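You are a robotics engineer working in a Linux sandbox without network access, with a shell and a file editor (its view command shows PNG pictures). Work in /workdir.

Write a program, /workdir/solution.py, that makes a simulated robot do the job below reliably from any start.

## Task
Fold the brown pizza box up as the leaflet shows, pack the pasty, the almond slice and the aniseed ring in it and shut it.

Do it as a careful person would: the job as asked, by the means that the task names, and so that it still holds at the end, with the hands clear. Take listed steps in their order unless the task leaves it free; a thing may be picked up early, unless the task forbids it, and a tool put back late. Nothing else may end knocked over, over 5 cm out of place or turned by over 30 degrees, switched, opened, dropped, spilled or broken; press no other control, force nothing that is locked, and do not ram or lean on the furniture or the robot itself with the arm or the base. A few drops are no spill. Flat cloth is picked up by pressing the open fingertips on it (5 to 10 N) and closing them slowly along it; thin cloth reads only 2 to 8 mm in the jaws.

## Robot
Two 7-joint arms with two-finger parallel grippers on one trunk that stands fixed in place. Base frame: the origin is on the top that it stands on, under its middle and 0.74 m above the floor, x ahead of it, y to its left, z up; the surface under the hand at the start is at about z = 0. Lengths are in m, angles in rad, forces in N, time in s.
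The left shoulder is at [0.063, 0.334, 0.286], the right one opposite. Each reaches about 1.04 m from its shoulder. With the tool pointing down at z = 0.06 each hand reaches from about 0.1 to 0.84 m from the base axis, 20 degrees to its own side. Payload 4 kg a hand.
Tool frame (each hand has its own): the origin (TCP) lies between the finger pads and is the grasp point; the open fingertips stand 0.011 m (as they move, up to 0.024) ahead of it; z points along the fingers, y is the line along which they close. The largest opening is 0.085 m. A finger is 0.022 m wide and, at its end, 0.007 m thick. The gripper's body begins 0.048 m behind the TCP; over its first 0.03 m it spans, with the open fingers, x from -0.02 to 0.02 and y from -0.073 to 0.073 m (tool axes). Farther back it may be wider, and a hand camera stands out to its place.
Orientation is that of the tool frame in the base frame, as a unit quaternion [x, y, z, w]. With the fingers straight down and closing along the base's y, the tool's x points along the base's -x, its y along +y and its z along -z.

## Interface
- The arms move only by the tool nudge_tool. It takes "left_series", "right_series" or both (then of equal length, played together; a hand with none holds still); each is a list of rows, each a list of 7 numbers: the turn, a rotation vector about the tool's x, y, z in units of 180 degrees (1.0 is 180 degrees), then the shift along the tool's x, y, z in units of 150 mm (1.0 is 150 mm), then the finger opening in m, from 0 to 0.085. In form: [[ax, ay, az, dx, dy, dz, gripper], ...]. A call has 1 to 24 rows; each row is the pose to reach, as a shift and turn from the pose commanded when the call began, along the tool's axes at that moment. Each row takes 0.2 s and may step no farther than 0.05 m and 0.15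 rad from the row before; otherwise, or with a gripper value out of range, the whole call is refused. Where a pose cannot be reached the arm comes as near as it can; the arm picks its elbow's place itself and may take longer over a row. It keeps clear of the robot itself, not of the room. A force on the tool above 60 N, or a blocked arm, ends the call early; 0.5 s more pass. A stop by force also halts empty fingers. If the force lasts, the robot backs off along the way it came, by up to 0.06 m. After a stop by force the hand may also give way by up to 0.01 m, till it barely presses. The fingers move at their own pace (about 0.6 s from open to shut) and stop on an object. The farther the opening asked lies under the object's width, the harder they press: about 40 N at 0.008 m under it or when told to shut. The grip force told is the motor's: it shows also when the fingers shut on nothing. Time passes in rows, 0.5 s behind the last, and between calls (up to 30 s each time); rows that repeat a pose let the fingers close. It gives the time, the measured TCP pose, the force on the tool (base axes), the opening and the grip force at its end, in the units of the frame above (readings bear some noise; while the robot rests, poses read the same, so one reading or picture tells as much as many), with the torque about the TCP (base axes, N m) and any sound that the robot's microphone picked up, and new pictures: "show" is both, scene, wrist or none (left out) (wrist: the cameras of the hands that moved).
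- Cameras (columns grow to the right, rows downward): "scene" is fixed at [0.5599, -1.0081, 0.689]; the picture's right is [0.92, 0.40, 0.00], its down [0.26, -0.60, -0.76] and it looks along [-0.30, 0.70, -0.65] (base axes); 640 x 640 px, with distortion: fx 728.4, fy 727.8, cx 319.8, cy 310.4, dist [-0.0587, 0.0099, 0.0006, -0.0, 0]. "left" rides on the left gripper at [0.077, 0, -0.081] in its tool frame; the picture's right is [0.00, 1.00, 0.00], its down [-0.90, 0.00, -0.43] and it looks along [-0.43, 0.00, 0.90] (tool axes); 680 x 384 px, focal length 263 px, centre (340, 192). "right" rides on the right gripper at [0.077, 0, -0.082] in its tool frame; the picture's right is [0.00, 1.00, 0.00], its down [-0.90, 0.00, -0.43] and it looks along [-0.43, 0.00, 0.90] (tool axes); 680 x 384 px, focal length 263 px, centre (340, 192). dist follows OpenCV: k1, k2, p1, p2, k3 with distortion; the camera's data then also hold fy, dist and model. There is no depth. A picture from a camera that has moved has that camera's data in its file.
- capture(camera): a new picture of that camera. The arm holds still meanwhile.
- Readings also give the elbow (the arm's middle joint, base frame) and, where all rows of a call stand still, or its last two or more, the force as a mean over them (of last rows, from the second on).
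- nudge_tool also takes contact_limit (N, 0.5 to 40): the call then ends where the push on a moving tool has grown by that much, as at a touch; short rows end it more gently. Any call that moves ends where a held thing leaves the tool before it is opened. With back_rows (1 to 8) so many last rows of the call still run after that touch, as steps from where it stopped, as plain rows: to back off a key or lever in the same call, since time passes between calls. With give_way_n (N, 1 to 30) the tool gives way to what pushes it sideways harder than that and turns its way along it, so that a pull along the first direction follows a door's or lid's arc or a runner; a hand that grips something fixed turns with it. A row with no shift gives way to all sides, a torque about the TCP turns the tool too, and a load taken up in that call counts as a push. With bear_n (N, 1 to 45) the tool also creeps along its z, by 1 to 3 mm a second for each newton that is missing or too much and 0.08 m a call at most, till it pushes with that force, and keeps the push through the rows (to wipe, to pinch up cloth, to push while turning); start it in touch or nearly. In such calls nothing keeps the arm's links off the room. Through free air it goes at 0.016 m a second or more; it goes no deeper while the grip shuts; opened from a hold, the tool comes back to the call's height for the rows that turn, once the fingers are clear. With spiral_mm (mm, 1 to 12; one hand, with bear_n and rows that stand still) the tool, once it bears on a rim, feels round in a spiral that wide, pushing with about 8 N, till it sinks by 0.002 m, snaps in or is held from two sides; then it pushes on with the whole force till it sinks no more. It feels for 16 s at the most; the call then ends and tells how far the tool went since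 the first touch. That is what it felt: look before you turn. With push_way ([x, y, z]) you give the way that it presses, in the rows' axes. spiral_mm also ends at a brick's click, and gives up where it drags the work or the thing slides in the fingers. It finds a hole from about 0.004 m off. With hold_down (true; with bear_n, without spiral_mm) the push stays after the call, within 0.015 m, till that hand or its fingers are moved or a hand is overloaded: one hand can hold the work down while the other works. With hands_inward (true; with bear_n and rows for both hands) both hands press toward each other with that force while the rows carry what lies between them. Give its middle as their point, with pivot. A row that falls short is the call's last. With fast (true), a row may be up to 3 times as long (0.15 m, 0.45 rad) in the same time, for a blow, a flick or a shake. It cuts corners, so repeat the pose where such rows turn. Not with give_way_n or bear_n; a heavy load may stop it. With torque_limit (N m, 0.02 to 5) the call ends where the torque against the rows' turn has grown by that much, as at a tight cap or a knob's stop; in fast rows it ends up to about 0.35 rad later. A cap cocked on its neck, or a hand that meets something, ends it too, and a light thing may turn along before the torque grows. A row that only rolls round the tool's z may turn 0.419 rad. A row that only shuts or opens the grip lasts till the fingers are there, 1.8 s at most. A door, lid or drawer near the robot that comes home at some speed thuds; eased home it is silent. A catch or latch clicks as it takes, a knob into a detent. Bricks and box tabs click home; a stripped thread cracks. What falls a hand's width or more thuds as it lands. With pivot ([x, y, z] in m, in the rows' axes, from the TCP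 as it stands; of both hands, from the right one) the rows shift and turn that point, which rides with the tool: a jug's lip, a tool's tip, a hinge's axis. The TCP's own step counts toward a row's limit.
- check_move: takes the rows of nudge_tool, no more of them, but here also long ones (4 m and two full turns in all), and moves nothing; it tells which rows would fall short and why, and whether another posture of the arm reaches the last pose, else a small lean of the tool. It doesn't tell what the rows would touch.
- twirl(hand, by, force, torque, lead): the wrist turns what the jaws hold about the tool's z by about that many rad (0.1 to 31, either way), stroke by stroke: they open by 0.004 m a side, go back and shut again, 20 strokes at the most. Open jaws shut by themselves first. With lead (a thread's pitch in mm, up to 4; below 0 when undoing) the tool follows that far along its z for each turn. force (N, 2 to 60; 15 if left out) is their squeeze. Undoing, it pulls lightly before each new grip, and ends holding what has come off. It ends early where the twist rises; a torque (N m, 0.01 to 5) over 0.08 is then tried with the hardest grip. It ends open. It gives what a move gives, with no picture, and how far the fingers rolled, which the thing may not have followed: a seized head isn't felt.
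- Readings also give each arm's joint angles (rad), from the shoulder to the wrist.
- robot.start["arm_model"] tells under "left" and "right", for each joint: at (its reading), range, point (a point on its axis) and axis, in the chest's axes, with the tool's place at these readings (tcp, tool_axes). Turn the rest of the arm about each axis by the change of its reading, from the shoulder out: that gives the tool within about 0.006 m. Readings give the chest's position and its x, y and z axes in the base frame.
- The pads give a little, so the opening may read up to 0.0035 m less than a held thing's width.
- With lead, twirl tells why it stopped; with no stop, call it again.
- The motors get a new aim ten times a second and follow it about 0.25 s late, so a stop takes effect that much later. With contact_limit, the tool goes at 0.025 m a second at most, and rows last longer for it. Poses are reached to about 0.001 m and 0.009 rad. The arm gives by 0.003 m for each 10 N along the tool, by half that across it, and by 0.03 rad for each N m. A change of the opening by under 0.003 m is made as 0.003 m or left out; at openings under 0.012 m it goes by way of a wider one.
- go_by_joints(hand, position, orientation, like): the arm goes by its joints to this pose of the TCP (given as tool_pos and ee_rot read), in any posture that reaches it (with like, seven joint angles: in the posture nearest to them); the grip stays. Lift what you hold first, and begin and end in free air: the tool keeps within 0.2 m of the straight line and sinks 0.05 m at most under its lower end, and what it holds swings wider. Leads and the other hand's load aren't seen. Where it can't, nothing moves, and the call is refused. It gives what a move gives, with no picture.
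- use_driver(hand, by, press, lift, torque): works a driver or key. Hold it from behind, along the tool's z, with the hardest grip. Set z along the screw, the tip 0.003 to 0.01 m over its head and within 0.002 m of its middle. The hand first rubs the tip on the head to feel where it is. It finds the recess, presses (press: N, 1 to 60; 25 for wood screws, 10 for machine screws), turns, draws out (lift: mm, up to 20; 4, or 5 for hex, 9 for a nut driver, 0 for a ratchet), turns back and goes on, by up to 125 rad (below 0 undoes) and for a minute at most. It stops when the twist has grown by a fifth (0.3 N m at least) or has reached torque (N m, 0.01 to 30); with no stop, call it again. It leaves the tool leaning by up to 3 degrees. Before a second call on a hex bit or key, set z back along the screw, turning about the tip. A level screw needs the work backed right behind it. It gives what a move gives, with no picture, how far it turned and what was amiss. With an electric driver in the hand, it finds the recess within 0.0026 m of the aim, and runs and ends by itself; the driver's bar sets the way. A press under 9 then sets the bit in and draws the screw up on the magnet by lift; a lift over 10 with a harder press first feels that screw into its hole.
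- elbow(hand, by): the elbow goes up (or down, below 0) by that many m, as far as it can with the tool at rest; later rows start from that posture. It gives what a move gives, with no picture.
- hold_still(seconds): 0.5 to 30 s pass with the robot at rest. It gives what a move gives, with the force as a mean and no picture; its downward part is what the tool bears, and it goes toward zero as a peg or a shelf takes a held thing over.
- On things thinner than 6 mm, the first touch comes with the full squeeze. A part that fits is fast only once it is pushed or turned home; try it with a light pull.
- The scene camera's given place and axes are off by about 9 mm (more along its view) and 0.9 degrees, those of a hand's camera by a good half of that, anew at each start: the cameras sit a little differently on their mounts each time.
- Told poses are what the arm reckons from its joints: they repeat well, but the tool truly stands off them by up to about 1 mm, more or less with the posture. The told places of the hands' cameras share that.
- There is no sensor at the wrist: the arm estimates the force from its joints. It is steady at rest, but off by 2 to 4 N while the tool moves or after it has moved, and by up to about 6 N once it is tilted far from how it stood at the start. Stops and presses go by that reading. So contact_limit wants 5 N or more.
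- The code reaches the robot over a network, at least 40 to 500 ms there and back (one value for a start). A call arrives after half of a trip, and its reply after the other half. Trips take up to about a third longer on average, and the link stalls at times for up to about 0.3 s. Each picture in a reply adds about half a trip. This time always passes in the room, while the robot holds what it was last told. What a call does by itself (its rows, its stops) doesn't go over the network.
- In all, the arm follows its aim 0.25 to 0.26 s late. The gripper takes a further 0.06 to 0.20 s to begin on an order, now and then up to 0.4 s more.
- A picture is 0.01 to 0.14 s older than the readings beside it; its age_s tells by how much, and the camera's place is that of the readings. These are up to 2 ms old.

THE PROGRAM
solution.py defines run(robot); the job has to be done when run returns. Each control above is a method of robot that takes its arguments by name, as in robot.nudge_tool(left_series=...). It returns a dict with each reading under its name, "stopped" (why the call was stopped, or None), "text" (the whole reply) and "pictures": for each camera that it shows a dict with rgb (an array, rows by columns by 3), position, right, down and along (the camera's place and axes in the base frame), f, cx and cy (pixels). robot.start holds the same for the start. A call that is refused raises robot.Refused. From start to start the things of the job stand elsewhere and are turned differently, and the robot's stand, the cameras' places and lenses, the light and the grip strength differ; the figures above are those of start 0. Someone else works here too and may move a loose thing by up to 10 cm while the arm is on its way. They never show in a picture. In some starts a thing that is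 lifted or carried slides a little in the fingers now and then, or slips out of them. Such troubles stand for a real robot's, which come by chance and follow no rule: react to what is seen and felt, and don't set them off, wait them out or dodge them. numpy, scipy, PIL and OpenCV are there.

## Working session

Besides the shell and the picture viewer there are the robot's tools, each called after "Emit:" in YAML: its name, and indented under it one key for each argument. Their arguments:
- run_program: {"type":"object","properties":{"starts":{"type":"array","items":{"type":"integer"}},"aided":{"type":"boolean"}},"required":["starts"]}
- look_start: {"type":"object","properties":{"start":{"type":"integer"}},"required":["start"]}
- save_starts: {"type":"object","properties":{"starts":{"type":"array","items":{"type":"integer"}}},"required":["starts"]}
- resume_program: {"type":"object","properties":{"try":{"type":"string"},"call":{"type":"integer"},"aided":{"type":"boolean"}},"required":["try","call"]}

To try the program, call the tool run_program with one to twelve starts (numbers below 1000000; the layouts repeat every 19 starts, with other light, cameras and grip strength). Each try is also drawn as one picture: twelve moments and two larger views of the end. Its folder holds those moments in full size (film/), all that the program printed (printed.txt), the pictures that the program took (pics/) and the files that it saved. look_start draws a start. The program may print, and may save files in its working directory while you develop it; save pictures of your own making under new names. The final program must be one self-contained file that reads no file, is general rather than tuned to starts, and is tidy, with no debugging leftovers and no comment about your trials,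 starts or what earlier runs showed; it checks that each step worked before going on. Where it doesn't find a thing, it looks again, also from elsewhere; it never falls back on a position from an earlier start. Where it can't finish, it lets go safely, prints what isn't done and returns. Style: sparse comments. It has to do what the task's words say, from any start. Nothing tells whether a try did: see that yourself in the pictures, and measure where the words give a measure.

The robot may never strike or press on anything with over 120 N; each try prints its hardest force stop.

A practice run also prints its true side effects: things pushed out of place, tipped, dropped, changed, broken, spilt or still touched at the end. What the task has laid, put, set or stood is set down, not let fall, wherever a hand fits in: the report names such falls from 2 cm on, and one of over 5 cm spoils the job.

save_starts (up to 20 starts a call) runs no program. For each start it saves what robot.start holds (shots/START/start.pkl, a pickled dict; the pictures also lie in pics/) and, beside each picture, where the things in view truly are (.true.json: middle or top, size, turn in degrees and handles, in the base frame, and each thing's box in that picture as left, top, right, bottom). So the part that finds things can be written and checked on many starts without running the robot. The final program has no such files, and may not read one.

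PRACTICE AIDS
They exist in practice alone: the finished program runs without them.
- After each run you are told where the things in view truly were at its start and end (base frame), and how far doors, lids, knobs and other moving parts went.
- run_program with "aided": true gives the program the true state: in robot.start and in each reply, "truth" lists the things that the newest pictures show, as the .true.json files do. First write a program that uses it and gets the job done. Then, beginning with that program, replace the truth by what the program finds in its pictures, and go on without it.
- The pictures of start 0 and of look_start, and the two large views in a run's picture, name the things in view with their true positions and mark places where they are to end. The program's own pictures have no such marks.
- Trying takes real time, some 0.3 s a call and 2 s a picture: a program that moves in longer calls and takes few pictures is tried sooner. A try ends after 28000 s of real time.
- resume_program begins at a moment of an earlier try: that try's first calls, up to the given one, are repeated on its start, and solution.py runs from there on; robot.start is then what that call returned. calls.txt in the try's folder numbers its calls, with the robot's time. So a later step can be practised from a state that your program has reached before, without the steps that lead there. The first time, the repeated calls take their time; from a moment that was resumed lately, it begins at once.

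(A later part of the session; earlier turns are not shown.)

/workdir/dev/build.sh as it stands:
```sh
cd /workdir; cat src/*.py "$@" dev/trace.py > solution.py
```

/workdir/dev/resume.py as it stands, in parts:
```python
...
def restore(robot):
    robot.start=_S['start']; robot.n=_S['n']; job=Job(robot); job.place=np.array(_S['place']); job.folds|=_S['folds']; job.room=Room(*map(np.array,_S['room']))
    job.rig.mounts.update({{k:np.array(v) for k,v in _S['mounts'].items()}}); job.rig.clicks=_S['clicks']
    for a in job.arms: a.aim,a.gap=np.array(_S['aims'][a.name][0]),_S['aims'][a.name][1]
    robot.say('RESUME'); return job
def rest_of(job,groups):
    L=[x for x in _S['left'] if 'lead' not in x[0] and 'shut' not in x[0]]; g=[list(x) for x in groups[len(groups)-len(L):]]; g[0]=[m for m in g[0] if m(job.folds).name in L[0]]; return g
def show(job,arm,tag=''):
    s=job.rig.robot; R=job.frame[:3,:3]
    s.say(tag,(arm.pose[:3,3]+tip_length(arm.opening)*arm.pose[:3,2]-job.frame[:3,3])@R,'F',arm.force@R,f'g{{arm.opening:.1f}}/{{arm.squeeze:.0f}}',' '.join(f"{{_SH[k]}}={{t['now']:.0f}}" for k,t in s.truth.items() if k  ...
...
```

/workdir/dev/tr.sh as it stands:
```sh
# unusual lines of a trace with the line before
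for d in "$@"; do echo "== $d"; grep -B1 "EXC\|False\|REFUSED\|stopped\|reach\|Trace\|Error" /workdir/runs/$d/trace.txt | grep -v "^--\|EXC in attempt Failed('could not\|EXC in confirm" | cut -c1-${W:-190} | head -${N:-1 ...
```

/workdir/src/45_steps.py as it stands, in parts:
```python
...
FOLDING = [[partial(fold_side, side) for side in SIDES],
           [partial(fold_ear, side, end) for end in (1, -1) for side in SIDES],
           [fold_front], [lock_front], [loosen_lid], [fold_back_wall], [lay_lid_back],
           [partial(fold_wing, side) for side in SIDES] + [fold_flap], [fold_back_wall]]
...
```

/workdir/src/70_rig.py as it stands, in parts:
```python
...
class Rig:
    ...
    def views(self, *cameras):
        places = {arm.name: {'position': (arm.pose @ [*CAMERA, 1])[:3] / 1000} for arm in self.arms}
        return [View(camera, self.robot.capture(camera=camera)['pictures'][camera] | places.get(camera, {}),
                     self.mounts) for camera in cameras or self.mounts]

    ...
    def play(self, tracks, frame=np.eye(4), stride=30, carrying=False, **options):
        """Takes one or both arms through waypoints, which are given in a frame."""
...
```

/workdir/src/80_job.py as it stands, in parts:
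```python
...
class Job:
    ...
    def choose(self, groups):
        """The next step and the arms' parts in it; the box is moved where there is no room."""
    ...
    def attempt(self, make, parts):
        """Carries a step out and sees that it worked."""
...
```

Emit:
run_program:
  starts: [16,10,17,2,11,9]
  aided: true

```text
start 16: the program ran to its end; ended at 786 s after 309 calls; force stops 0; side effects: none; picture: runs/050_start16/film.png
truly, at the start (base frame, m): brown pizza box middle [0.189, -0.168, 0.002], turned 20.0 degrees; pasty middle [0.276, -0.525, 0.023], turned -41.0 degrees; brown pizza box inside top [0.188, -0.166, 0.003], turned 20.0 degrees; almond slice middle [0.331, -0.462, 0.023], turned -41.0 degrees; aniseed ring middle [0.386, -0.398, 0.022], turned -41.0 degrees; brown pizza box leaflet middle [0.442, -0.05, 0.133], turned -55.0 degrees; brown pizza box right side middle [0.288, -0.132, 0.002], turned to 0.0 degrees (shut 90.0, open 0.0); brown pizza box right back ear middle [0.25, -0.029, 0.002], turned to 0.0 degrees (shut 90.0, open 0.0); brown pizza box right front ear middle [0.326, -0.237, 0.002], turned to 0.0 degrees (shut 90.0, open 0.0); brown pizza box right lid wing middle [0.205, 0.071, 0.002], turned to 0.0 degrees (shut 90.0, open 0.0); baking board middle [0.331, -0.462, 0.006], turned -41.0 degrees; brown pizza box back wall middle [0.151, -0.064, 0.002], turned to -0.0 degrees (shut 90.0, open 0.0); brown pizza box front wall middle [0.226, -0.272, 0.002], turned to -0.0 degrees (shut 90.0, open 0.0); brown pizza box lid middle [0.115, 0.036, 0.002], turned to 0.0 degrees (shut 90.0, open 0.0); brown pizza box wall top middle [0.234, -0.293, 0.002], turned to 0.0 degrees (shut 90.0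, open 0.0); brown pizza box inner wall middle [0.241, -0.314, 0.002], turned to 0.0 degrees (shut 90.0, open 0.0)
truly, at the end (base frame, m): brown pizza box middle [0.158, -0.186, 0.002], turned 85.0 degrees; pasty middle [0.276, -0.525, 0.023], turned -41.0 degrees; brown pizza box inside top [0.156, -0.186, 0.003], turned 85.0 degrees; almond slice middle [0.331, -0.462, 0.023], turned -41.0 degrees; aniseed ring middle [0.386, -0.398, 0.022], turned -41.0 degrees; brown pizza box leaflet middle [0.442, -0.05, 0.133], turned -55.0 degrees; baking board middle [0.331, -0.462, 0.006], turned -41.0 degrees; brown pizza box right side middle [0.165, -0.1, 0.021], turned to 91.4 degrees (shut 90.0, open 0.0); brown pizza box right front ear middle [0.252, -0.131, 0.02], turned to 87.3 degrees (shut 90.0, open 0.0); brown pizza box inner wall middle [0.268, -0.195, 0.05], turned to 10.2 degrees (shut 90.0, open 0.0); brown pizza box left front ear middle [0.241, -0.256, 0.02], turned to 87.2 degrees (shut 90.0, open 0.0); brown pizza box wall top middle [0.277, -0.196, 0.03], turned to 64.1 degrees (shut 90.0, open 0.0); brown pizza box right back ear middle [0.073, -0.115, 0.02], turned to 83.8 degrees (shut 90.0, open 0.0); brown pizza box front wall middle [0.263, -0.195, 0.014], turned to 41.0 degrees (shut 90.0, open 0.0)
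truly, parts that move: brown pizza box right side turns from 90 (shut) to 0 (open) degrees: 0 at the start, 0 to 158.2 on the way, 91.4 at the end; brown pizza box right back ear turns from 90 (shut) to 0 (open) degrees: 0 at the start, -71 to 145.4 on the way, 83.8 at the end; brown pizza box right front ear turns from 90 (shut) to 0 (open) degrees: 0 at the start, -71 to 145.5 on the way, 87.3 at the end; brown pizza box right lid wing turns from 90 (shut) to 0 (open) degrees: 0 at the start, 0 to 0.1 on the way, 0 at the end; brown pizza box back wall turns from 90 (shut) to 0 (open) degrees: -0 at the start, -0.3 to 0.3 on the way, 0 at the end; brown pizza box front wall turns from 90 (shut) to 0 (open) degrees: -0 at the start, -0 to 90.7 on the way, 41 at the end; brown pizza box lid turns from 90 (shut) to 0 (open) degrees: 0 at the start, -0.3 to 0.1 on the way, -0 at the end; brown pizza box wall top turns from 90 (shut) to 0 (open) degrees: 0 at the start, 0 to 97.2 on the way, 64.1 at the end
Stopped: the box is not in sight. Not done: fold the box, pack the pastries, shut the box.

start 10: the program ran to its end; ended at 390 s after 122 calls; force stops 0; side effects: none; picture: runs/050_start10/film.png
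truly, at the start (base frame, m): brown pizza box middle [0.169, 0.058, 0.002], turned -14.0 degrees; pasty middle [0.374, -0.266, 0.023], turned 99.0 degrees; brown pizza box inside top [0.169, 0.06, 0.003], turned -14.0 degrees; almond slice middle [0.292, -0.278, 0.023], turned 99.0 degrees; aniseed ring middle [0.208, -0.291, 0.022], turned 99.0 degrees; brown pizza box leaflet middle [0.454, 0.055, 0.133], turned -103.0 degrees; brown pizza box right side middle [0.271, 0.032, 0.002], turned to 0.0 degrees (shut 90.0, open 0.0); brown pizza box right back ear middle [0.298, 0.139, 0.002], turned to 0.0 degrees (shut 90.0, open 0.0); brown pizza box right front ear middle [0.243, -0.076, 0.002], turned to 0.0 degrees (shut 90.0, open 0.0)
truly, at the end (base frame, m): brown pizza box middle [0.17, 0.148, 0.002], turned 40.0 degrees; pasty middle [0.374, -0.266, 0.023], turned 99.0 degrees; brown pizza box inside top [0.169, 0.149, 0.003], turned 40.0 degrees; almond slice middle [0.292, -0.278, 0.023], turned 99.0 degrees; aniseed ring middle [0.208, -0.291, 0.022], turned 99.0 degrees; brown pizza box leaflet middle [0.454, 0.055, 0.133], turned -103.0 degrees; brown pizza box right front ear middle [0.316, 0.13, 0.02], turned to -35.3 degrees (shut 90.0, open 0.0); brown pizza box right side middle [0.236, 0.204, 0.021], turned to 89.6 degrees (shut 90.0, open 0.0); brown pizza box front wall middle [0.241, 0.063, 0.002], turned to 0.0 degrees (shut 90.0, open 0.0); brown pizza box wall top middle [0.255, 0.046, 0.002], turned to -0.0 degrees (shut 90.0, open 0.0); brown pizza box inner wall middle [0.269, 0.029, 0.002], turned to -0.0 degrees (shut 90.0, open 0.0); brown pizza box left front ear middle [0.162, 0.002, 0.021], turned to -37.6 degrees (shut 90.0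, open 0.0); brown pizza box right back ear middle [0.178, 0.293, 0.02], turned to -35.3 degrees (shut 90.0, open 0.0); brown pizza box left side middle [0.104, 0.093, 0.021], turned to 92.8 degrees (shut 90.0, open 0.0); baking board middle [0.292, -0.278, 0.006], turned 99.0 degrees; brown pizza box back wall middle [0.099, 0.233, 0.002], turned to 0.2 degrees (shut 90.0, open 0.0)
truly, parts that move: brown pizza box right side turns from 90 (shut) to 0 (open) degrees: 0 at the start, 0 to 157 on the way, 89.6 at the end; brown pizza box right back ear turns from 90 (shut) to 0 (open) degrees: 0 at the start, -66.6 to 0 on the way, -35.3 at the end; brown pizza box right front ear turns from 90 (shut) to 0 (open) degrees: 0 at the start, -66.7 to 0 on the way, -35.3 at the end; brown pizza box right lid wing turns from 90 (shut) to 0 (open) degrees: 0 at the start, 0 to 0 on the way, 0 at the end; brown pizza box back wall turns from 90 (shut) to 0 (open) degrees: -0 at the start, -0 to 0.3 on the way, 0.2 at the end; brown pizza box lid turns from 90 (shut) to 0 (open) degrees: 0 at the start, -0.3 to 0 on the way, -0.3 at the end; brown pizza box left back ear turns from 90 (shut) to 0 (open) degrees: 0 at the start, -69.2 to 0.4 on the way, -37.6 at the end; brown pizza box lid flap turns from 90 (shut) to 0 (open) degrees: 0 at the start, 0 to 0 on the way, 0 at the end
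Stopped: the box is not in sight. Not done: fold the box, pack the pastries, shut the box.

start 17: the program ran to its end; ended at 806 s after 305 calls; force stops 0; side effects: none; picture: runs/050_start17/film.png
truly, at the start (base frame, m): brown pizza box middle [0.06, -0.16, 0.002], turned -5.0 degrees; pasty middle [0.356, -0.493, 0.023], turned 82.0 degrees; brown pizza box inside top [0.06, -0.158, 0.003], turned -5.0 degrees; almond slice middle [0.273, -0.482, 0.023], turned 82.0 degrees; aniseed ring middle [0.189, -0.471, 0.022], turned 82.0 degrees; brown pizza box leaflet middle [0.412, -0.047, 0.133], turned -89.0 degrees; baking board middle [0.273, -0.482, 0.006], turned 82.0 degrees; brown pizza box right back ear middle [0.174, -0.059, 0.002], turned to 0.0 degrees (shut 90.0, open 0.0)
truly, at the end (base frame, m): brown pizza box middle [0.244, 0.232, 0.002], turned -33.0 degrees; pasty middle [0.356, -0.493, 0.023], turned 82.0 degrees; brown pizza box inside top [0.245, 0.233, 0.003], turned -33.0 degrees; almond slice middle [0.273, -0.482, 0.023], turned 82.0 degrees; aniseed ring middle [0.189, -0.471, 0.022], turned 82.0 degrees; brown pizza box leaflet middle [0.412, -0.047, 0.133], turned -89.0 degrees; brown pizza box right front ear middle [0.248, 0.121, 0.022], turned to 83.4 degrees (shut 90.0, open 0.0); brown pizza box right side middle [0.317, 0.185, 0.021], turned to 87.3 degrees (shut 90.0, open 0.0); brown pizza box inner wall middle [0.172, 0.12, 0.037], turned to 25.9 degrees (shut 90.0, open 0.0); baking board middle [0.273, -0.482, 0.006], turned 82.0 degrees; brown pizza box wall top middle [0.174, 0.123, 0.016], turned to 43.1 degrees (shut 90.0, open 0.0); brown pizza box front wall middle [0.184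, 0.139, 0.007], turned to 17.1 degrees (shut 90.0, open 0.0); brown pizza box right back ear middle [0.348, 0.273, 0.021], turned to 82.5 degrees (shut 90.0, open 0.0); brown pizza box left front ear middle [0.14, 0.19, 0.022], turned to 82.8 degrees (shut 90.0, open 0.0); brown pizza box left side middle [0.17, 0.279, 0.021], turned to 85.7 degrees (shut 90.0, open 0.0); brown pizza box left back ear middle [0.237, 0.344, 0.022], turned to 83.2 degrees (shut 90.0, open 0.0)
truly, parts that move: brown pizza box right back ear turns from 90 (shut) to 0 (open) degrees: 0 at the start, -68.5 to 143.2 on the way, 82.5 at the end; brown pizza box right lid wing turns from 90 (shut) to 0 (open) degrees: 0 at the start, 0 to 0 on the way, 0 at the end; brown pizza box lid flap turns from 90 (shut) to 0 (open) degrees: 0 at the start, 0 to 0 on the way, 0 at the end; brown pizza box lid turns from 90 (shut) to 0 (open) degrees: 0 at the start, -0.5 to 0.1 on the way, -0.4 at the end; brown pizza box back wall turns from 90 (shut) to 0 (open) degrees: -0 at the start, -0.2 to 0.5 on the way, 0.3 at the end; brown pizza box left back ear turns from 90 (shut) to 0 (open) degrees: 0 at the start, -48.2 to 144.9 on the way, 83.2 at the end; brown pizza box left lid wing turns from 90 (shut) to 0 (open) degrees: 0 at the start, 0 to 0.2 on the way, 0.2 at the end; brown pizza box left side turns from 90 (shut) to 0 (open) degrees: 0 at the start, 0 to 151.7 on the way, 85.7 at the end
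Stopped: the box is not in sight. Not done: fold the box, pack the pastries, shut the box.

start 2: the program ran to its end; ended at 536 s after 220 calls; force stops 0; side effects: none; picture: runs/050_start2/film.png
truly, at the start (base frame, m): brown pizza box middle [0.301, -0.355, 0.002], turned 60.0 degrees; pasty middle [0.693, -0.457, 0.023], turned 125.0 degrees; brown pizza box inside top [0.3, -0.354, 0.003], turned 60.0 degrees; almond slice middle [0.624, -0.505, 0.023], turned 125.0 degrees; aniseed ring middle [0.555, -0.553, 0.022], turned 125.0 degrees; brown pizza box leaflet middle [0.495, -0.156, 0.133], turned -54.0 degrees; brown pizza box left front ear middle [0.346, -0.502, 0.002], turned to 0.0 degrees (shut 90.0, open 0.0); brown pizza box inner wall middle [0.436, -0.432, 0.002], turned to 0.0 degrees (shut 90.0, open 0.0); brown pizza box wall top middle [0.417, -0.421, 0.002], turned to 0.0 degrees (shut 90.0, open 0.0); brown pizza box front wall middle [0.397, -0.41, 0.002], turned to -0.0 degrees (shut 90.0, open 0.0); brown pizza box right back ear middle [0.258, -0.209, 0.002], turned to 0.0 degrees (shut 90.0, open 0.0); baking board middle [0.624, -0.505, 0.006], turned 125.0 degrees; brown pizza box right side middle [0.354, -0.263, 0.002], turned to 0.0 degrees (shut 90.0, open 0.0); brown pizza box right lid wing middle [0.159, -0.162, 0.002], turned to 0.0 degrees (shut 90.0, open 0.0); brown pizza box left side middle [0.249, -0.447, 0.002], turned to 0.0 degrees (shut 90.0, open 0.0); brown pizza box right front ear middle [0.45, -0.319, 0.002], turned to 0.0 degrees (shut 90.0, open 0.0)
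truly, at the end (base frame, m): brown pizza box middle [0.301, -0.432, 0.002], turned 84.0 degrees; pasty middle [0.693, -0.457, 0.023], turned 125.0 degrees; brown pizza box inside top [0.299, -0.432, 0.003], turned 84.0 degrees; almond slice middle [0.624, -0.505, 0.023], turned 125.0 degrees; aniseed ring middle [0.555, -0.553, 0.022], turned 125.0 degrees; brown pizza box inner wall middle [0.411, -0.443, 0.051], turned to 16.6 degrees (shut 90.0, open 0.0); brown pizza box left side middle [0.292, -0.518, 0.021], turned to 89.9 degrees (shut 90.0, open 0.0); brown pizza box left front ear middle [0.384, -0.504, 0.02], turned to 85.7 degrees (shut 90.0, open 0.0); brown pizza box wall top middle [0.419, -0.444, 0.031], turned to 54.7 degrees (shut 90.0, open 0.0); brown pizza box front wall middle [0.406, -0.443, 0.014], turned to 42.2 degrees (shut 90.0, open 0.0); brown pizza box left back ear middle [0.205, -0.488, 0.02], turned to 85.7 degrees (shut 90.0, open 0.0); brown pizza box right front ear middle [0.396, -0.378, 0.02], turned to 85.9 degrees (shut 90.0, open 0.0); brown pizza box right side middle [0.309, -0.346, 0.021], turned to 90.0 degrees (shut 90.0, open 0.0); brown pizza box right back ear middle [0.217, -0.359, 0.02], turned to 84.1 degrees (shut 90.0, open 0.0); brown pizza box back wall middle [0.19, -0.421, 0.002], turned to 0.1 degrees (shut 90.0, open 0.0); brown pizza box leaflet middle [0.495, -0.156, 0.133], turned -54.0 degrees
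truly, parts that move: brown pizza box left front ear turns from 90 (shut) to 0 (open) degrees: 0 at the start, -70.3 to 146.2 on the way, 85.7 at the end; brown pizza box inner wall turns from 90 (shut) to 0 (open) degrees: 0 at the start, 0 to 33.7 on the way, 16.6 at the end; brown pizza box wall top turns from 90 (shut) to 0 (open) degrees: 0 at the start, 0 to 84.7 on the way, 54.7 at the end; brown pizza box front wall turns from 90 (shut) to 0 (open) degrees: -0 at the start, -0 to 90.7 on the way, 42.2 at the end; brown pizza box right back ear turns from 90 (shut) to 0 (open) degrees: 0 at the start, -72.7 to 146.1 on the way, 84.1 at the end; brown pizza box right side turns from 90 (shut) to 0 (open) degrees: 0 at the start, 0 to 158.7 on the way, 90 at the end; brown pizza box right lid wing turns from 90 (shut) to 0 (open) degrees: 0 at the start, 0 to 0.2 on the way, 0.2 at the end; brown pizza box left side turns from 90 (shut) to 0 (open) degrees: 0 at the start, 0 to 158 on the way, 89.9 at the end
Stopped: the box is not in sight. Not done: fold the box, pack the pastries, shut the box.

start 11: the program ran to its end; ended at 864 s after 363 calls; force stops 0; side effects: none; picture: runs/050_start11/film.png
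truly, at the start (base frame, m): brown pizza box middle [0.263, -0.429, 0.002], turned 18.0 degrees; pasty middle [0.459, -0.672, 0.023], turned -24.0 degrees; brown pizza box inside top [0.263, -0.427, 0.003], turned 18.0 degrees; almond slice middle [0.492, -0.596, 0.023], turned -24.0 degrees; aniseed ring middle [0.526, -0.518, 0.022], turned -24.0 degrees; baking board middle [0.492, -0.596, 0.006], turned -24.0 degrees; brown pizza box leaflet middle [0.573, -0.255, 0.133], turned -39.0 degrees; brown pizza box right front ear middle [0.397, -0.503, 0.002], turned to 0.0 degrees (shut 90.0, open 0.0); brown pizza box inner wall middle [0.31, -0.576, 0.002], turned to 0.0 degrees (shut 90.0, open 0.0); brown pizza box wall top middle [0.303, -0.556, 0.002], turned to 0.0 degrees (shut 90.0, open 0.0); brown pizza box front wall middle [0.297, -0.534, 0.002], turned to -0.0 degrees (shut 90.0, open 0.0); brown pizza box right lid wing middle [0.289, -0.191, 0.002], turned to 0.0 degrees (shut 90.0, open 0.0); brown pizza box right side middle [0.364, -0.397, 0.002], turned to 0.0 degrees (shut 90.0, open 0.0); brown pizza box left front ear middle [0.196, -0.567, 0.002], turned to 0.0 degrees (shut 90.0, open 0.0); brown pizza box right back ear middle [0.331, -0.292, 0.002], turned to 0.0 degrees (shut 90.0, open 0.0); brown pizza box lid flap middle [0.168, -0.126, 0.002], turned to 0.0 degrees (shut 90.0, open 0.0)
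truly, at the end (base frame, m): brown pizza box middle [0.303, -0.311, 0.002], turned 29.0 degrees; pasty middle [0.459, -0.672, 0.023], turned -24.0 degrees; brown pizza box inside top [0.302, -0.31, 0.003], turned 29.0 degrees; almond slice middle [0.492, -0.596, 0.023], turned -24.0 degrees; aniseed ring middle [0.526, -0.518, 0.022], turned -24.0 degrees; brown pizza box inner wall middle [0.358, -0.412, 0.036], turned to 12.5 degrees (shut 90.0, open 0.0); brown pizza box left front ear middle [0.291, -0.421, 0.021], turned to 83.3 degrees (shut 90.0, open 0.0); brown pizza box wall top middle [0.364, -0.422, 0.018], turned to 91.4 degrees (shut 90.0, open 0.0); brown pizza box front wall middle [0.356, -0.407, 0.008], turned to 19.5 degrees (shut 90.0, open 0.0); brown pizza box right front ear middle [0.403, -0.361, 0.021], turned to 82.8 degrees (shut 90.0, open 0.0); brown pizza box right lid wing middle [0.283, -0.073, 0.002], turned to 0.0 degrees (shut 90.0, open 0.0); brown pizza box left side middle [0.227, -0.352, 0.021], turned to 89.4 degrees (shut 90.0, open 0.0); baking board middle [0.492, -0.596, 0.006], turned -24.0 degrees; brown pizza box lid flap middle [0.152, -0.032, 0.002], turned to 0.0 degrees (shut 90.0, open 0.0); brown pizza box lid middle [0.2, -0.121, 0.002], turned to -0.0 degrees (shut 90.0, open 0.0); brown pizza box right side middle [0.38, -0.269, 0.021], turned to 88.5 degrees (shut 90.0, open 0.0)
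truly, parts that move: brown pizza box right front ear turns from 90 (shut) to 0 (open) degrees: 0 at the start, -56.1 to 144.6 on the way, 82.8 at the end; brown pizza box inner wall turns from 90 (shut) to 0 (open) degrees: 0 at the start, 0 to 25.8 on the way, 12.5 at the end; brown pizza box wall top turns from 90 (shut) to 0 (open) degrees: 0 at the start, 0 to 154.5 on the way, 91.4 at the end; brown pizza box front wall turns from 90 (shut) to 0 (open) degrees: -0 at the start, -0.1 to 90.7 on the way, 19.5 at the end; brown pizza box right lid wing turns from 90 (shut) to 0 (open) degrees: 0 at the start, 0 to 0.1 on the way, 0 at the end; brown pizza box right side turns from 90 (shut) to 0 (open) degrees: 0 at the start, 0 to 153.8 on the way, 88.5 at the end; brown pizza box left front ear turns from 90 (shut) to 0 (open) degrees: 0 at the start, -62.8 to 143.9 on the way, 83.3 at the end; brown pizza box right back ear turns from 90 (shut) to 0 (open) degrees: 0 at the start, -56.1 to 146.6 on the way, 83.7 at the end
Stopped: could not click the tabs home. Not done: fold the box, pack the pastries, shut the box.

start 9: the program ran to its end; ended at 644 s after 231 calls; force stops 0; side effects: none; picture: runs/050_start9/film.png
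truly, at the start (base frame, m): brown pizza box middle [0.176, -0.214, 0.002], turned 34.0 degrees; pasty middle [0.452, -0.436, 0.023], turned 148.0 degrees; brown pizza box inside top [0.175, -0.213, 0.003], turned 34.0 degrees; almond slice middle [0.408, -0.507, 0.023], turned 148.0 degrees; aniseed ring middle [0.362, -0.579, 0.022], turned 148.0 degrees; brown pizza box leaflet middle [0.482, -0.092, 0.133], turned -45.0 degrees; baking board middle [0.408, -0.507, 0.006], turned 148.0 degrees; brown pizza box inner wall middle [0.262, -0.343, 0.002], turned to 0.0 degrees (shut 90.0, open 0.0); brown pizza box wall top middle [0.25, -0.325, 0.002], turned to 0.0 degrees (shut 90.0, open 0.0); brown pizza box right side middle [0.263, -0.155, 0.002], turned to 0.0 degrees (shut 90.0, open 0.0); brown pizza box right front ear middle [0.325, -0.248, 0.002], turned to 0.0 degrees (shut 90.0, open 0.0); brown pizza box front wall middle [0.237, -0.306, 0.002], turned to -0.0 degrees (shut 90.0, open 0.0); brown pizza box right back ear middle [0.202, -0.064, 0.002], turned to 0.0 degrees (shut 90.0, open 0.0)
truly, at the end (base frame, m): brown pizza box middle [0.179, -0.091, 0.002], turned 52.0 degrees; pasty middle [0.452, -0.436, 0.023], turned 148.0 degrees; brown pizza box inside top [0.178, -0.09, 0.003], turned 52.0 degrees; almond slice middle [0.408, -0.507, 0.023], turned 148.0 degrees; aniseed ring middle [0.362, -0.579, 0.022], turned 148.0 degrees; baking board middle [0.408, -0.507, 0.006], turned 148.0 degrees; brown pizza box right side middle [0.233, -0.021, 0.021], turned to 85.3 degrees (shut 90.0, open 0.0); brown pizza box leaflet middle [0.482, -0.092, 0.133], turned -45.0 degrees; brown pizza box right back ear middle [0.148, 0.017, 0.022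], turned to 83.0 degrees (shut 90.0, open 0.0); brown pizza box right front ear middle [0.29, -0.095, 0.022], turned to 84.7 degrees (shut 90.0, open 0.0); brown pizza box left front ear middle [0.201, -0.236, 0.02], turned to -38.6 degrees (shut 90.0, open 0.0)
truly, parts that move: brown pizza box inner wall turns from 90 (shut) to 0 (open) degrees: 0 at the start, 0 to 0 on the way, 0 at the end; brown pizza box wall top turns from 90 (shut) to 0 (open) degrees: 0 at the start, 0 to 0 on the way, 0 at the end; brown pizza box right side turns from 90 (shut) to 0 (open) degrees: 0 at the start, 0 to 157.5 on the way, 85.3 at the end; brown pizza box right front ear turns from 90 (shut) to 0 (open) degrees: 0 at the start, -68.8 to 147.3 on the way, 84.7 at the end; brown pizza box front wall turns from 90 (shut) to 0 (open) degrees: -0 at the start, -0 to 0.1 on the way, 0.1 at the end; brown pizza box right back ear turns from 90 (shut) to 0 (open) degrees: 0 at the start, -68.8 to 144.3 on the way, 83 at the end; brown pizza box right lid wing turns from 90 (shut) to 0 (open) degrees: 0 at the start, 0 to 0 on the way, 0 at the end; brown pizza box left front ear turns from 90 (shut) to 0 (open) degrees: 0 at the start, -71.1 to 0.1 on the way, -38.6 at the end
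Stopped: the arms find no free way. Not done: fold the box, pack the pastries, shut the box.
```

```bash
cd /workdir; N=9 W=170 sh dev/tr.sh 050_start16 050_start10 050_start17 050_start2 050_start11 050_start9; cut -c1-330 /tmp/bg/dry.txt | sed 's/\. / /g; s/  */ /g'
```

```text
== 050_start16
#128 303s SLIDE
#149 370s   EXC in slide Failed('the arms find no free way')
#149 370s   EXC in choose Failed('the arms find no free way')
#183 444s STEP roll in the front wall r:at[   0. -182.] tilt18@-56 cam3 l:at[22. 25.] tilt38@30 cam-150 [0.1 10N] [2.1 13N] [0.5 14N]
#199 482s   ! stopped in row 21 (right hand): the held thing left the tool; the commanded pose is now the measured one g35.1 g35.1
#202 490s   ! stopped in row 4 (right hand): the held thing left the tool; the commanded pose is now the measured one
#211 523s STEP click the tabs home l:at[  0. -86.] tilt0@-180 cam180 r:at[22. 25.] tilt20@30 cam-60
#230 572s     False [ 181.6 -188.2   85.4] err[23.6 -1.9  0.1] fw=90(43) wt=90(61) iw=90(10)
#234 574s STEP click the tabs home l:at[  0. -86.] tilt0@-180 cam180 r:at[22. 25.] tilt20@30 cam-60
== 050_start10
#103 307s   look right 400
#108 330s   EXC in attempt Failed('the box has moved')
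#115 354s   look left 400
#119 373s   EXC in measure Failed('the box is not in sight')
== 050_start17
#63 207s STEP fold up the left side l:at[-133.  -50.] tilt5@-180 cam-90 r:at[25.  0.] tilt38@-0 cam0 [0.3 6N] [1.2 13N] [0.1 14N] [-9.6 32N]
#85 248s     False [136.5 -69.7 358.9] err[-0.7 -1.2  0.4] rbe=-29(-37) ls=35 lfe=-28(0) lbe=-35(-1)
#192 458s STEP roll in the front wall r:at[   0. -182.] tilt15@-90 cam-180 l:at[ 0. 50.] tilt38@90 cam90 [-0.4 9N] [2.2 12N] [0.7 14N] g22.1 g21.6
#215 504s     False [243.5 230.2 327.2] err[-0.3 -1.8 -0. ] fw=55(51) wt=90(55) iw=90(34)
#220 508s STEP roll in the front wall r:at[   0. -182.] tilt15@-90 cam-180 l:at[ 0. 50.] tilt38@90 cam90 [-0.4 9N] [10.8 4N] [10.7 4N] g0.0 g0.0
#243 554s     False [232.6 214.9 327.1] err[-11.2 -17.1  -0.2] fw=47(22) wt=90(43) iw=90(26) lfe=90(83)
#286 699s   look right 400
#291 732s   EXC in measure Failed('the box is not in sight')
#291 732s   EXC in attempt Failed('the box is not in sight')
== 050_start2
#185 398s   look left 400
#189 425s     False [ 325.3 -434.7   84.2] err[24.8 -2.7 -0.2] fw=84(42) wt=90(55) iw=90(17)
#203 463s   look right 400
#207 480s   EXC in measure Failed('the box is not in sight')
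#207 480s   EXC in attempt Failed('the box is not in sight')
#214 503s   look left 400
#217 519s   EXC in measure Failed('the box is not in sight')
== 050_start11
#145 332s STEP roll in the front wall r:at[   0. -182.] tilt15@-90 cam0 l:at[22. 25.] tilt38@30 cam-150 [0.3 8N] [2.7 12N] [0.6 16N]
#161 369s   ! stopped in row 21 (right hand): the held thing left the tool; the commanded pose is now the measured one g37.1 g37.1
#172 409s   look right 400
#176 437s   EXC in measure Failed('the box is not in sight')
#176 437s   EXC in attempt Failed('the box is not in sight')
#196 513s   look left 400
#199 528s   EXC in measure Failed('the box is not in sight')
#199 528s   EXC in slide Failed('the box is not in sight')
#199 528s   EXC in choose Failed('the box is not in sight')
== 050_start9
#148 375s STEP turn in the left front ear l:at[-136. -121.] tilt0@-180 cam-90 r:at[-12.  43.] tilt20@120 cam30
#153 393s REFUSED go_by_joints it found no way there; nothing moved
#158 414s REFUSED go_by_joints it found no way there; nothing moved
#159 420s   EXC in attempt Failed('the arms find no free way')
#163 421s STEP turn in the left front ear l:at[-136. -121.] tilt0@-180 cam-90 r:at[-12.  43.] tilt20@120 cam30
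#166 433s REFUSED go_by_joints it found no way there; nothing moved
#170 442s REFUSED go_by_joints it found no way there; nothing moved
#175 463s REFUSED go_by_joints it found no way there; nothing moved
#176 470s   EXC in attempt Failed('the arms find no free way')
0 [ 263 -376 23.] trsR ->[ 263 -346 95.] tlsR rbeL lbeR rfeL lfeR tfwR tthR ->[ 278 -481 5.] ottL tbwL tlbL trwL itfL ->[ 278 -466 -7.] tlwL tbwL8 pas alm ani ->[ 308 -376 -61.] itbR tlsL 116s
1 [ 345 -419 17.] trsR ->[ 345 -404 83.] tlsR rbeL lbeR rfeL lfeR tfwR tthR ->[ 345 -449 11.] ottL tbwL tlbL trwR tlwL itfL tbwL8 pas alm ani ->[ 360 -374 -73.] itbR tlsR 175s
2 [ 301 -355 60.] trsL tlsR rbeL lfeR ->[ 301 -430 84.] lbeR rfeL tfwR tthR ->[ 316 -460 12.] ottL tbwL tlbL trwR itfL ->[ 331 -460 6.] tlwL tbwL8 pas alm ani ->[ 376 -430 -42.] itbR tlsR 185s
3 [ 291 -461 33.] trsR8 ->[ 306 -431 87.] tlsR rbeL lbeR rfeL lfeR tfwR tthR ->[ 336 -551 3.] ottL tbwL tlbL trwR tlwL itfL tbwL8 pas alm ani ->[ 366 -446 -45.] itbR tlsR 110s
4 [ 279 -443 69.] tlsR ->[ 294 -323 15.] trsR rbeL lbeL rfeR lfeR tfwR tthR ottL tbwL tlbL trwR tlwL itfL tbwL8 pas alm ani ->[ 354 -368 -75.] itbR tlsR 123s
5 [ 317 -361 72.] trsL tlsR rbeL lbeR rfeR lfeR tfwR tthR ->[ 422 -361 60.] ottL tbwL tlbL trwL itfL ->[ 377 -451 18.] tlwL tbwL8 pas alm ani ->[ 392 -376 -24.] itbR tlsR 116s
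6 [ 305 -368 72.] trsL tlsR rbeL rfeR lfeR ->[ 365 -413 102.] lbeR tfwR tthR ->[ 440 -398 54.] ottL tbwL tlbL trwR itfL ->[ 410 -443 24.] tlwL ->[ 380 -398 42.] tbwL3 pas alm ani ->[ 350 -383 84.] itbL tlsR 201s
7 [ 275 -311 42.] trsR ->[ 185 -206 126.] tlsL rbeL rfeL lfeR ->[ 215 -176 198.] lbeR tfwL tthL ottR tbwR tlbR tlwR itfR ->[ 215 -236 222.] trwR ->[ 200 -221 216.] tbwR3 ->[ 320 -446 312.] pas alm ani itbR tlsL 180s
8 [ 294 -369 44.] trsL tlsR rbeL rfeR lfeR ->[ 354 -384 116.] lbeR tfwR tthR ->[ 549 -339 80.] ottL ->[ 579 -339 86.] tbwL tlbL trwL tlwR itfL ->[ 564 -354 74.] tbwL3 pas alm ani ->[ 339 -354 80.] itbL tlsR 157s
10 [169 58 -14.] trsR8 ->[169 58 -14.] ->[169 148 40.] tlsR rbeR lbeR rfeL lfeR tfwL tthL ->[229 253 -38.] ottL tbwL tlbL trwL tlwL itfL tbwL8 pas alm ani ->[229 253 -38.] ->[229 253 -38.] ->[229 253 -38.] ->[229 253 -38.] FAIL the arms find no free way 238s
11 [ 263 -429 18.] trsR ->[ 263 -414 84.] tlsR rbeL lbeR rfeL lfeR tfwR tthR ->[ 233 -264 -6.] ottL ->[ 218 -279 -6.] tbwL tlbL trwR tlwR itfL ->[ 353 -384 42.] tbwL3 pas alm ani ->[ 293 -399 66.] itbL tlsR 163s
12 [ 313 -437 66.] tlsR ->[ 298 -362 12.] trsR rbeL lbeL rfeR lfeR tfwR tthR ottL tbwL tlbL trwR tlwL itfL tbwL8 pas alm ani ->[ 343 -362 84.] itbL tlsR 119s
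13 [ 275 -416 19.] trsL ->[ 275 -416 67.] tlsR rbeL lbeR rfeR lfeR tfwR tthR ->[ 215 -446 -5.] ottL tbwL tlbL trwR tlwL itfL tbwL8 pas alm ani ->[ 335 -431 -59.] itbR tlsR 103s
14 [ 269 -413 25.] trsL ->[ 254 -413 79.] tlsR rbeL lbeR rfeR lfeR tfwR tthR ->[ 299 -443 13.] ottL tbwL tlbL trwR itfL ->[ 314 -428 7.] tlwL tbwL8 pas alm ani ->[ 344 -368 85.] itbL tlsR 134s
15 [ 306 -419 51.] trsL tlsR rbeL rfeR lfeR ->[ 351 -449 99.] lbeR tfwR tthR ->[ 411 -419 51.] ottL tbwL tlbL trwL itfL ->[ 381 -479 21.] tlwL tbwL8 pas alm ani ->[ 306 -404 63.] itbL tlsR 125s
```

```bash
cd /workdir; cat > dev/x4.py <<'E'
_WATCH=('front wall','rim','inner wall','right front ear')
class Done(Exception): pass
def run(robot):
    job=restore(robot); rig=job.rig; n=[0]; play=rig.play; ft=rig.feel_through
    def feel(arm,ways,frame):
        def slow(tracks,frame=np.eye(4),**k):
            for w in tracks[arm]:
                play({arm:[w]},frame); n[0]+=1
                if n[0]>7: show(job,arm,f'{w.at[1:]}')
        rig.play=slow; ft(arm,ways,frame); raise Done
    rig.feel_through=feel
    try: job.attempt(*job.choose(rest_of(job,FOLDING)))
    except Done: rig.views()
E
python dev/resume.py 050_start11 145 dev/x4.py; sed -n 145,146p runs/050_start11/calls.txt | cut -c1-100
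```

```text
145 333.2 s capture
146 340.6 s go_by_joints
```

Emit:
resume_program:
  try: "050_start11"
  call: 145
  aided: true

```text
start 11: the program ran to its end; ended at 429 s after 79 calls; force stops 0; side effects: bake box is still touched; picture: runs/051_start11/film.png
truly, at the start (base frame, m): brown pizza box middle [0.263, -0.429, 0.002], turned 18.0 degrees; pasty middle [0.459, -0.672, 0.023], turned -24.0 degrees; brown pizza box inside top [0.263, -0.427, 0.003], turned 18.0 degrees; almond slice middle [0.492, -0.596, 0.023], turned -24.0 degrees; aniseed ring middle [0.526, -0.518, 0.022], turned -24.0 degrees; baking board middle [0.492, -0.596, 0.006], turned -24.0 degrees; brown pizza box leaflet middle [0.573, -0.255, 0.133], turned -39.0 degrees; brown pizza box right front ear middle [0.397, -0.503, 0.002], turned to 0.0 degrees (shut 90.0, open 0.0); brown pizza box inner wall middle [0.31, -0.576, 0.002], turned to 0.0 degrees (shut 90.0, open 0.0); brown pizza box wall top middle [0.303, -0.556, 0.002], turned to 0.0 degrees (shut 90.0, open 0.0); brown pizza box front wall middle [0.297, -0.534, 0.002], turned to -0.0 degrees (shut 90.0, open 0.0); brown pizza box right lid wing middle [0.289, -0.191, 0.002], turned to 0.0 degrees (shut 90.0, open 0.0); brown pizza box right side middle [0.364, -0.397, 0.002], turned to 0.0 degrees (shut 90.0, open 0.0); brown pizza box left front ear middle [0.196, -0.567, 0.002], turned to 0.0 degrees (shut 90.0, open 0.0); brown pizza box right back ear middle [0.331, -0.292, 0.002], turned to 0.0 degrees (shut 90.0, open 0.0); brown pizza box lid flap middle [0.168, -0.126, 0.002], turned to 0.0 degrees (shut 90.0, open 0.0)
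truly, at the end (base frame, m): brown pizza box middle [0.247, -0.417, 0.001], turned 77.0 degrees; pasty middle [0.459, -0.672, 0.023], turned -24.0 degrees; brown pizza box inside top [0.246, -0.416, 0.003], turned 77.0 degrees; almond slice middle [0.492, -0.596, 0.023], turned -24.0 degrees; aniseed ring middle [0.526, -0.518, 0.022], turned -24.0 degrees; brown pizza box inner wall middle [0.352, -0.442, 0.054], turned to 12.8 degrees (shut 90.0, open 0.0); brown pizza box right side middle [0.267, -0.332, 0.021], turned to 89.9 degrees (shut 90.0, open 0.0); brown pizza box wall top middle [0.36, -0.444, 0.034], turned to 51.8 degrees (shut 90.0, open 0.0); brown pizza box right back ear middle [0.174, -0.332, 0.02], turned to 83.8 degrees (shut 90.0, open 0.0); brown pizza box front wall middle [0.349, -0.441, 0.016], turned to 49.1 degrees (shut 90.0, open 0.0); brown pizza box back wall middle [0.139, -0.391, 0.002], turned to 0.3 degrees (shut 90.0, open 0.0); brown pizza box right front ear middle [0.349, -0.376, 0.02], turned to 86.4 degrees (shut 90.0, open 0.0); brown pizza box left front ear middle [0.32, -0.499, 0.02], turned to 86.5 degrees (shut 90.0, open 0.0); brown pizza box left back ear middle [0.145, -0.459, 0.02], turned to 85.3 degrees (shut 90.0, open 0.0); brown pizza box left side middle [0.227, -0.501, 0.021], turned to 90.0 degrees (shut 90.0, open 0.0); brown pizza box lid middle [0.037, -0.366, 0.002], turned to -0.3 degrees (shut 90.0, open 0.0)
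truly, parts that move: brown pizza box right front ear turns from 90 (shut) to 0 (open) degrees: 0 at the start, -56.1 to 144.6 on the way, 86.4 at the end; brown pizza box inner wall turns from 90 (shut) to 0 (open) degrees: 0 at the start, 0 to 30.1 on the way, 12.8 at the end; brown pizza box wall top turns from 90 (shut) to 0 (open) degrees: 0 at the start, 0 to 90.5 on the way, 51.8 at the end; brown pizza box front wall turns from 90 (shut) to 0 (open) degrees: -0 at the start, -0.1 to 90.9 on the way, 49.1 at the end; brown pizza box right lid wing turns from 90 (shut) to 0 (open) degrees: 0 at the start, 0 to 0 on the way, 0 at the end; brown pizza box right side turns from 90 (shut) to 0 (open) degrees: 0 at the start, 0 to 153.8 on the way, 89.9 at the end; brown pizza box left front ear turns from 90 (shut) to 0 (open) degrees: 0 at the start, -62.8 to 143.9 on the way, 86.5 at the end; brown pizza box right back ear turns from 90 (shut) to 0 (open) degrees: 0 at the start, -56.1 to 146.6 on the way, 83.8 at the end
```

```bash
cd /workdir; cut -d' ' -f3- runs/051_start11/trace.txt | sed 's/  */ /g; s/\[ /[/g' | cut -c1-130
```

```text
RESUME
STEP roll in the front wall r:at[0. -182.] tilt15@-90 cam0 l:at[22. 25.] tilt38@30 cam-150 [0.5 8N] [2.7 12N] [0.2 16N]
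[-171.5 0. ] [-0.1 -146.2 2.5] F [-1.6 -15.8 2.8] g47.6/7 iw=-0 wt=-0 fw=-0 rfe=83
[-171.4 3.1] [-0.4 -145.3 5.5] F [-0.2 -17.1 2. ] g47.6/8 iw=2 wt=2 fw=0 rfe=83
[-170.9 7.3] [-0.3 -144.5 9.8] F [-1.5 -14.2 2.3] g47.3/8 iw=4 wt=4 fw=1 rfe=83
[-169.7 12.4] [-0.5 -143.1 15.7] F [-2.2 -15.9 3.8] g47.6/8 iw=8 wt=8 fw=1 rfe=83
[-167.9 17.3] [-0.5 -141.3 19.8] F [-0.5 -16.1 2.7] g47.6/8 iw=11 wt=11 fw=2 rfe=83
[-165.1 22.5] [-0.5 -138.9 25.1] F [-2.4 -15.9 4.9] g47.6/9 iw=14 wt=15 fw=3 rfe=83
[-161.8 27.1] [-0.5 -134.5 29.7] F [-1.9 -14.2 5.8] g47.6/8 iw=18 wt=24 fw=-0 rfe=83
[-157.7 31.4] [-0.4 -130.6 33.2] F [-1. -13.5 7.4] g47.3/7 iw=24 wt=27 fw=-0 rfe=83
[-171.5 22. ] [-0. -145.9 23.2] F [0. 0.7 0.5] g45.6/0 iw=9 wt=10 fw=1 rfe=83
[-180.5 10. ] [-0. -155.6 12. ] F [-0.6 -1. 1.2] g45.6/0 iw=9 wt=10 fw=1 rfe=83
[-178.5 0.5] [0.2 -152.9 2.5] F [-0.2 -0.8 2.9] g45.6/0 iw=9 wt=10 fw=1 rfe=83
[-170.3 0.5] [0.1 -143.3 2.5] F [-2.3 -3.8 2.8] g45.9/1 iw=9 wt=10 fw=1 rfe=83
[-166.9 11. ] [0. -139.7 12.4] F [-1. -4.1 -0.2] g45.9/1 iw=12 wt=15 fw=4 rfe=83
[-161. 21.4] [-0. -134.2 23. ] F [-0.5 -5.2 1.7] g46.2/2 iw=16 wt=19 fw=9 rfe=83
[-153. 31.5] [-0.1 -126.6 32.9] F [1.1 -5.1 0.5] g46.2/2 iw=20 wt=24 fw=14 rfe=83
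[-142.6 43.1] [0.1 -115.6 44.5] F [-1.8 -5. 1.5] g46.2/2 iw=21 wt=26 fw=24 rfe=83
[-130.4 52.5] [0.1 -103.2 54.3] F [-1.1 -3.6 1.9] g45.9/2 iw=21 wt=26 fw=37 rfe=83
[-118. 59.3] [0.3 -91.5 61. ] F [-1.1 -5.4 3.4] g46.2/2 iw=20 wt=25 fw=49 rfe=83
[-104.5 63.6] [0.2 -77.2 66. ] F [0.6 -5. 3.5] g45.9/2 iw=18 wt=24 fw=64 rfe=85
[-92.9 65.2] [0.3 -64.9 67.3] F [-0.5 -2.9 3.7] g45.9/1 iw=17 wt=22 fw=76 rfe=87
[-139.7 50. ] [0.3 -113.9 51.9] F [-1.5 -0.2 1.3] g45.6/0 iw=10 wt=12 fw=42 rfe=83
[-164.7 45. ] [0.3 -139.2 46.1] F [0.5 -0.2 2. ] g45.6/0 iw=9 wt=12 fw=38 rfe=83
[-184.7 70. ] [0.3 -158.9 72.3] F [-0.9 -0.8 -0.5] g45.6/0 iw=9 wt=12 fw=38 rfe=83
[-182. 66.] [-0.3 -185.1 64. ] F [-0.1 -0.2 0.5] g0.0/22 iw=9 wt=12 fw=38 rfe=83
[-178. 30.] [-0. -181.5 28.4] F [-0.2 0.8 3. ] g0.0/22 iw=9 wt=12 fw=38 rfe=83
[-157.1 36.7] [0.1 -158.8 34.3] F [-0.2 -0.9 0.4] g0.0/22 iw=9 wt=11 fw=38 rfe=83
[-143.2 49.6] [0. -144.9 47. ] F [-0.2 -1.5 -0.1] g0.0/22 iw=9 wt=12 fw=44 rfe=83
[-124.6 59.7] [-0.5 -126.2 57.4] F [-1.2 -1.8 -0.2] g0.0/21 iw=10 wt=13 fw=58 rfe=84
[-103.5 65.5] [-0.2 -105.8 62.8] F [-0.8 -2.1 0.7] g0.0/22 iw=11 wt=15 fw=73 rfe=87
[-89.9 66.6] [-0.2 -92.3 64.4] F [-0.9 -2.8 0.2] g0.0/22 iw=12 wt=16 fw=83 rfe=88
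[-78.6 65.3] [-0.3 -81.3 62.5] F [0.1 -4. 1.2] g0.0/22 iw=13 wt=17 fw=91 rfe=90
[-68. 63.2] [-0. -71. 60.3] F [-1.6 -5.7 2.5] g0.0/22 iw=20 wt=29 fw=91 rfe=91
[-62.1 58.9] [-0.4 -66.3 56.4] F [-0.2 -4.3 3.8] g0.0/21 iw=21 wt=39 fw=91 rfe=92
[-57.1 53.2] [-0.4 -61.6 50.5] F [1.4 -4.8 3.8] g0.0/17 iw=21 wt=53 fw=91 rfe=94
[-57.1 53.2] [-0.3 -60.9 50.3] F [0.2 -0.8 5.7] g1.4/0 iw=21 wt=54 fw=91 rfe=94
[-57.1 53.2] [-0.2 -62.7 49.1] F [-0.1 0.6 6.1] g8.5/0 iw=20 wt=64 fw=84 rfe=88
[-57.1 53.2] [-0.3 -64.5 48.4] F [-1.2 0.4 5.4] g12.2/0 iw=19 wt=68 fw=82 rfe=88
[-57.1 53.2] [-0.1 -66.7 48.3] F [-0.6 -2. 4.3] g13.6/0 iw=18 wt=71 fw=79 rfe=88
[-57.1 53.2] [-0.1 -68.5 47.3] F [0.8 -0. 6.4] g20.4/0 iw=18 wt=76 fw=74 rfe=87
[-57.1 53.2] [-0.4 -71. 47.2] F [0.9 -0.5 6.1] g24.8/0 iw=17 wt=77 fw=70 rfe=86
[-57.1 53.2] [0. -73.8 46.7] F [-0.1 -1.3 4.7] g29.2/0 iw=17 wt=77 fw=66 rfe=86
[-57.1 53.2] [-0.3 -75.1 46.1] F [0.1 -1.4 4.7] g34.3/0 iw=17 wt=77 fw=64 rfe=85
[-57.1 53.2] [-0.2 -76.8 46.2] F [0.6 -0.7 3.8] g38.8/0 iw=16 wt=74 fw=62 rfe=85
[-62.3 47.5] [-0.3 -78.5 40.7] F [1.3 -1.6 6.6] g42.5/1 iw=16 wt=75 fw=63 rfe=85
[-61.3 42.3] [-0.4 -76.2 36.2] F [2.5 -1.9 6. ] g41.1/3 iw=16 wt=75 fw=69 rfe=86
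[-61.3 37. ] [-0.5 -74.6 32. ] F [-0.8 -1.2 8.1] g39.1/5 iw=16 wt=83 fw=67 rfe=86
[-62.2 32. ] [-0.4 -74.3 28.4] F [0.5 -1.2 8.1] g38.4/4 iw=18 wt=87 fw=65 rfe=86
[-64.7 26.4] [-0.6 -73.2 25. ] F [-0.6 2.6 11.5] g35.7/7 iw=22 wt=88 fw=64 rfe=87
[-68.6 21.7] [-0.5 -72.6 22.2] F [-1.7 6.6 13. ] g33.7/7 iw=24 wt=90 fw=64 rfe=88
[-71.8 19.1] [-0.5 -72.2 21.6] F [-1.6 9.7 16.5] g31.3/9 iw=28 wt=88 fw=64 rfe=88
[-93. 14.] [-0.3 -73.7 17.8] F [-0.9 4.2 13.3] g31.6/8 iw=30 wt=86 fw=65 rfe=88
[-93. 11.] [-0. -74.6 13. ] F [2.2 1.4 7.4] g34.7/2 iw=26 wt=89 fw=64 rfe=88
[-93. 5.] [-0.1 -74.4 8.4] F [-0.8 0.5 10.7] g35.7/6 iw=27 wt=89 fw=64 rfe=88
[-93. 5.] [-0.2 -74.2 8.3] F [0.8 4.1 10.6] g35.7/6 iw=27 wt=89 fw=64 rfe=88 g35.4
[-93. 5.] [0.1 -74.9 8.3] F [0.1 8. 12.1] g35.4/6 iw=27 wt=89 fw=64 rfe=88 g35.4
[-436.5 4.5] [0.1 -75.5 8.7] F [0.1 7. 12.4] g35.4/5 iw=27 wt=89 fw=63 rfe=88
[-87. 6.] [0. -80.2 9. ] F [-0.7 3.6 9.3] g37.1/3 iw=26 wt=90 fw=58 rfe=87
[-98. 8.] [0.1 -95. 10.4] F [-0.2 -1.2 3.1] g66.6/1 iw=19 wt=86 fw=39 rfe=86
[-98. 80.] [-0.1 -94.8 79.9] F [0.3 -1.7 1.4] g60.5/0 iw=13 wt=52 fw=49 rfe=86
 EXC in attempt Done()
```

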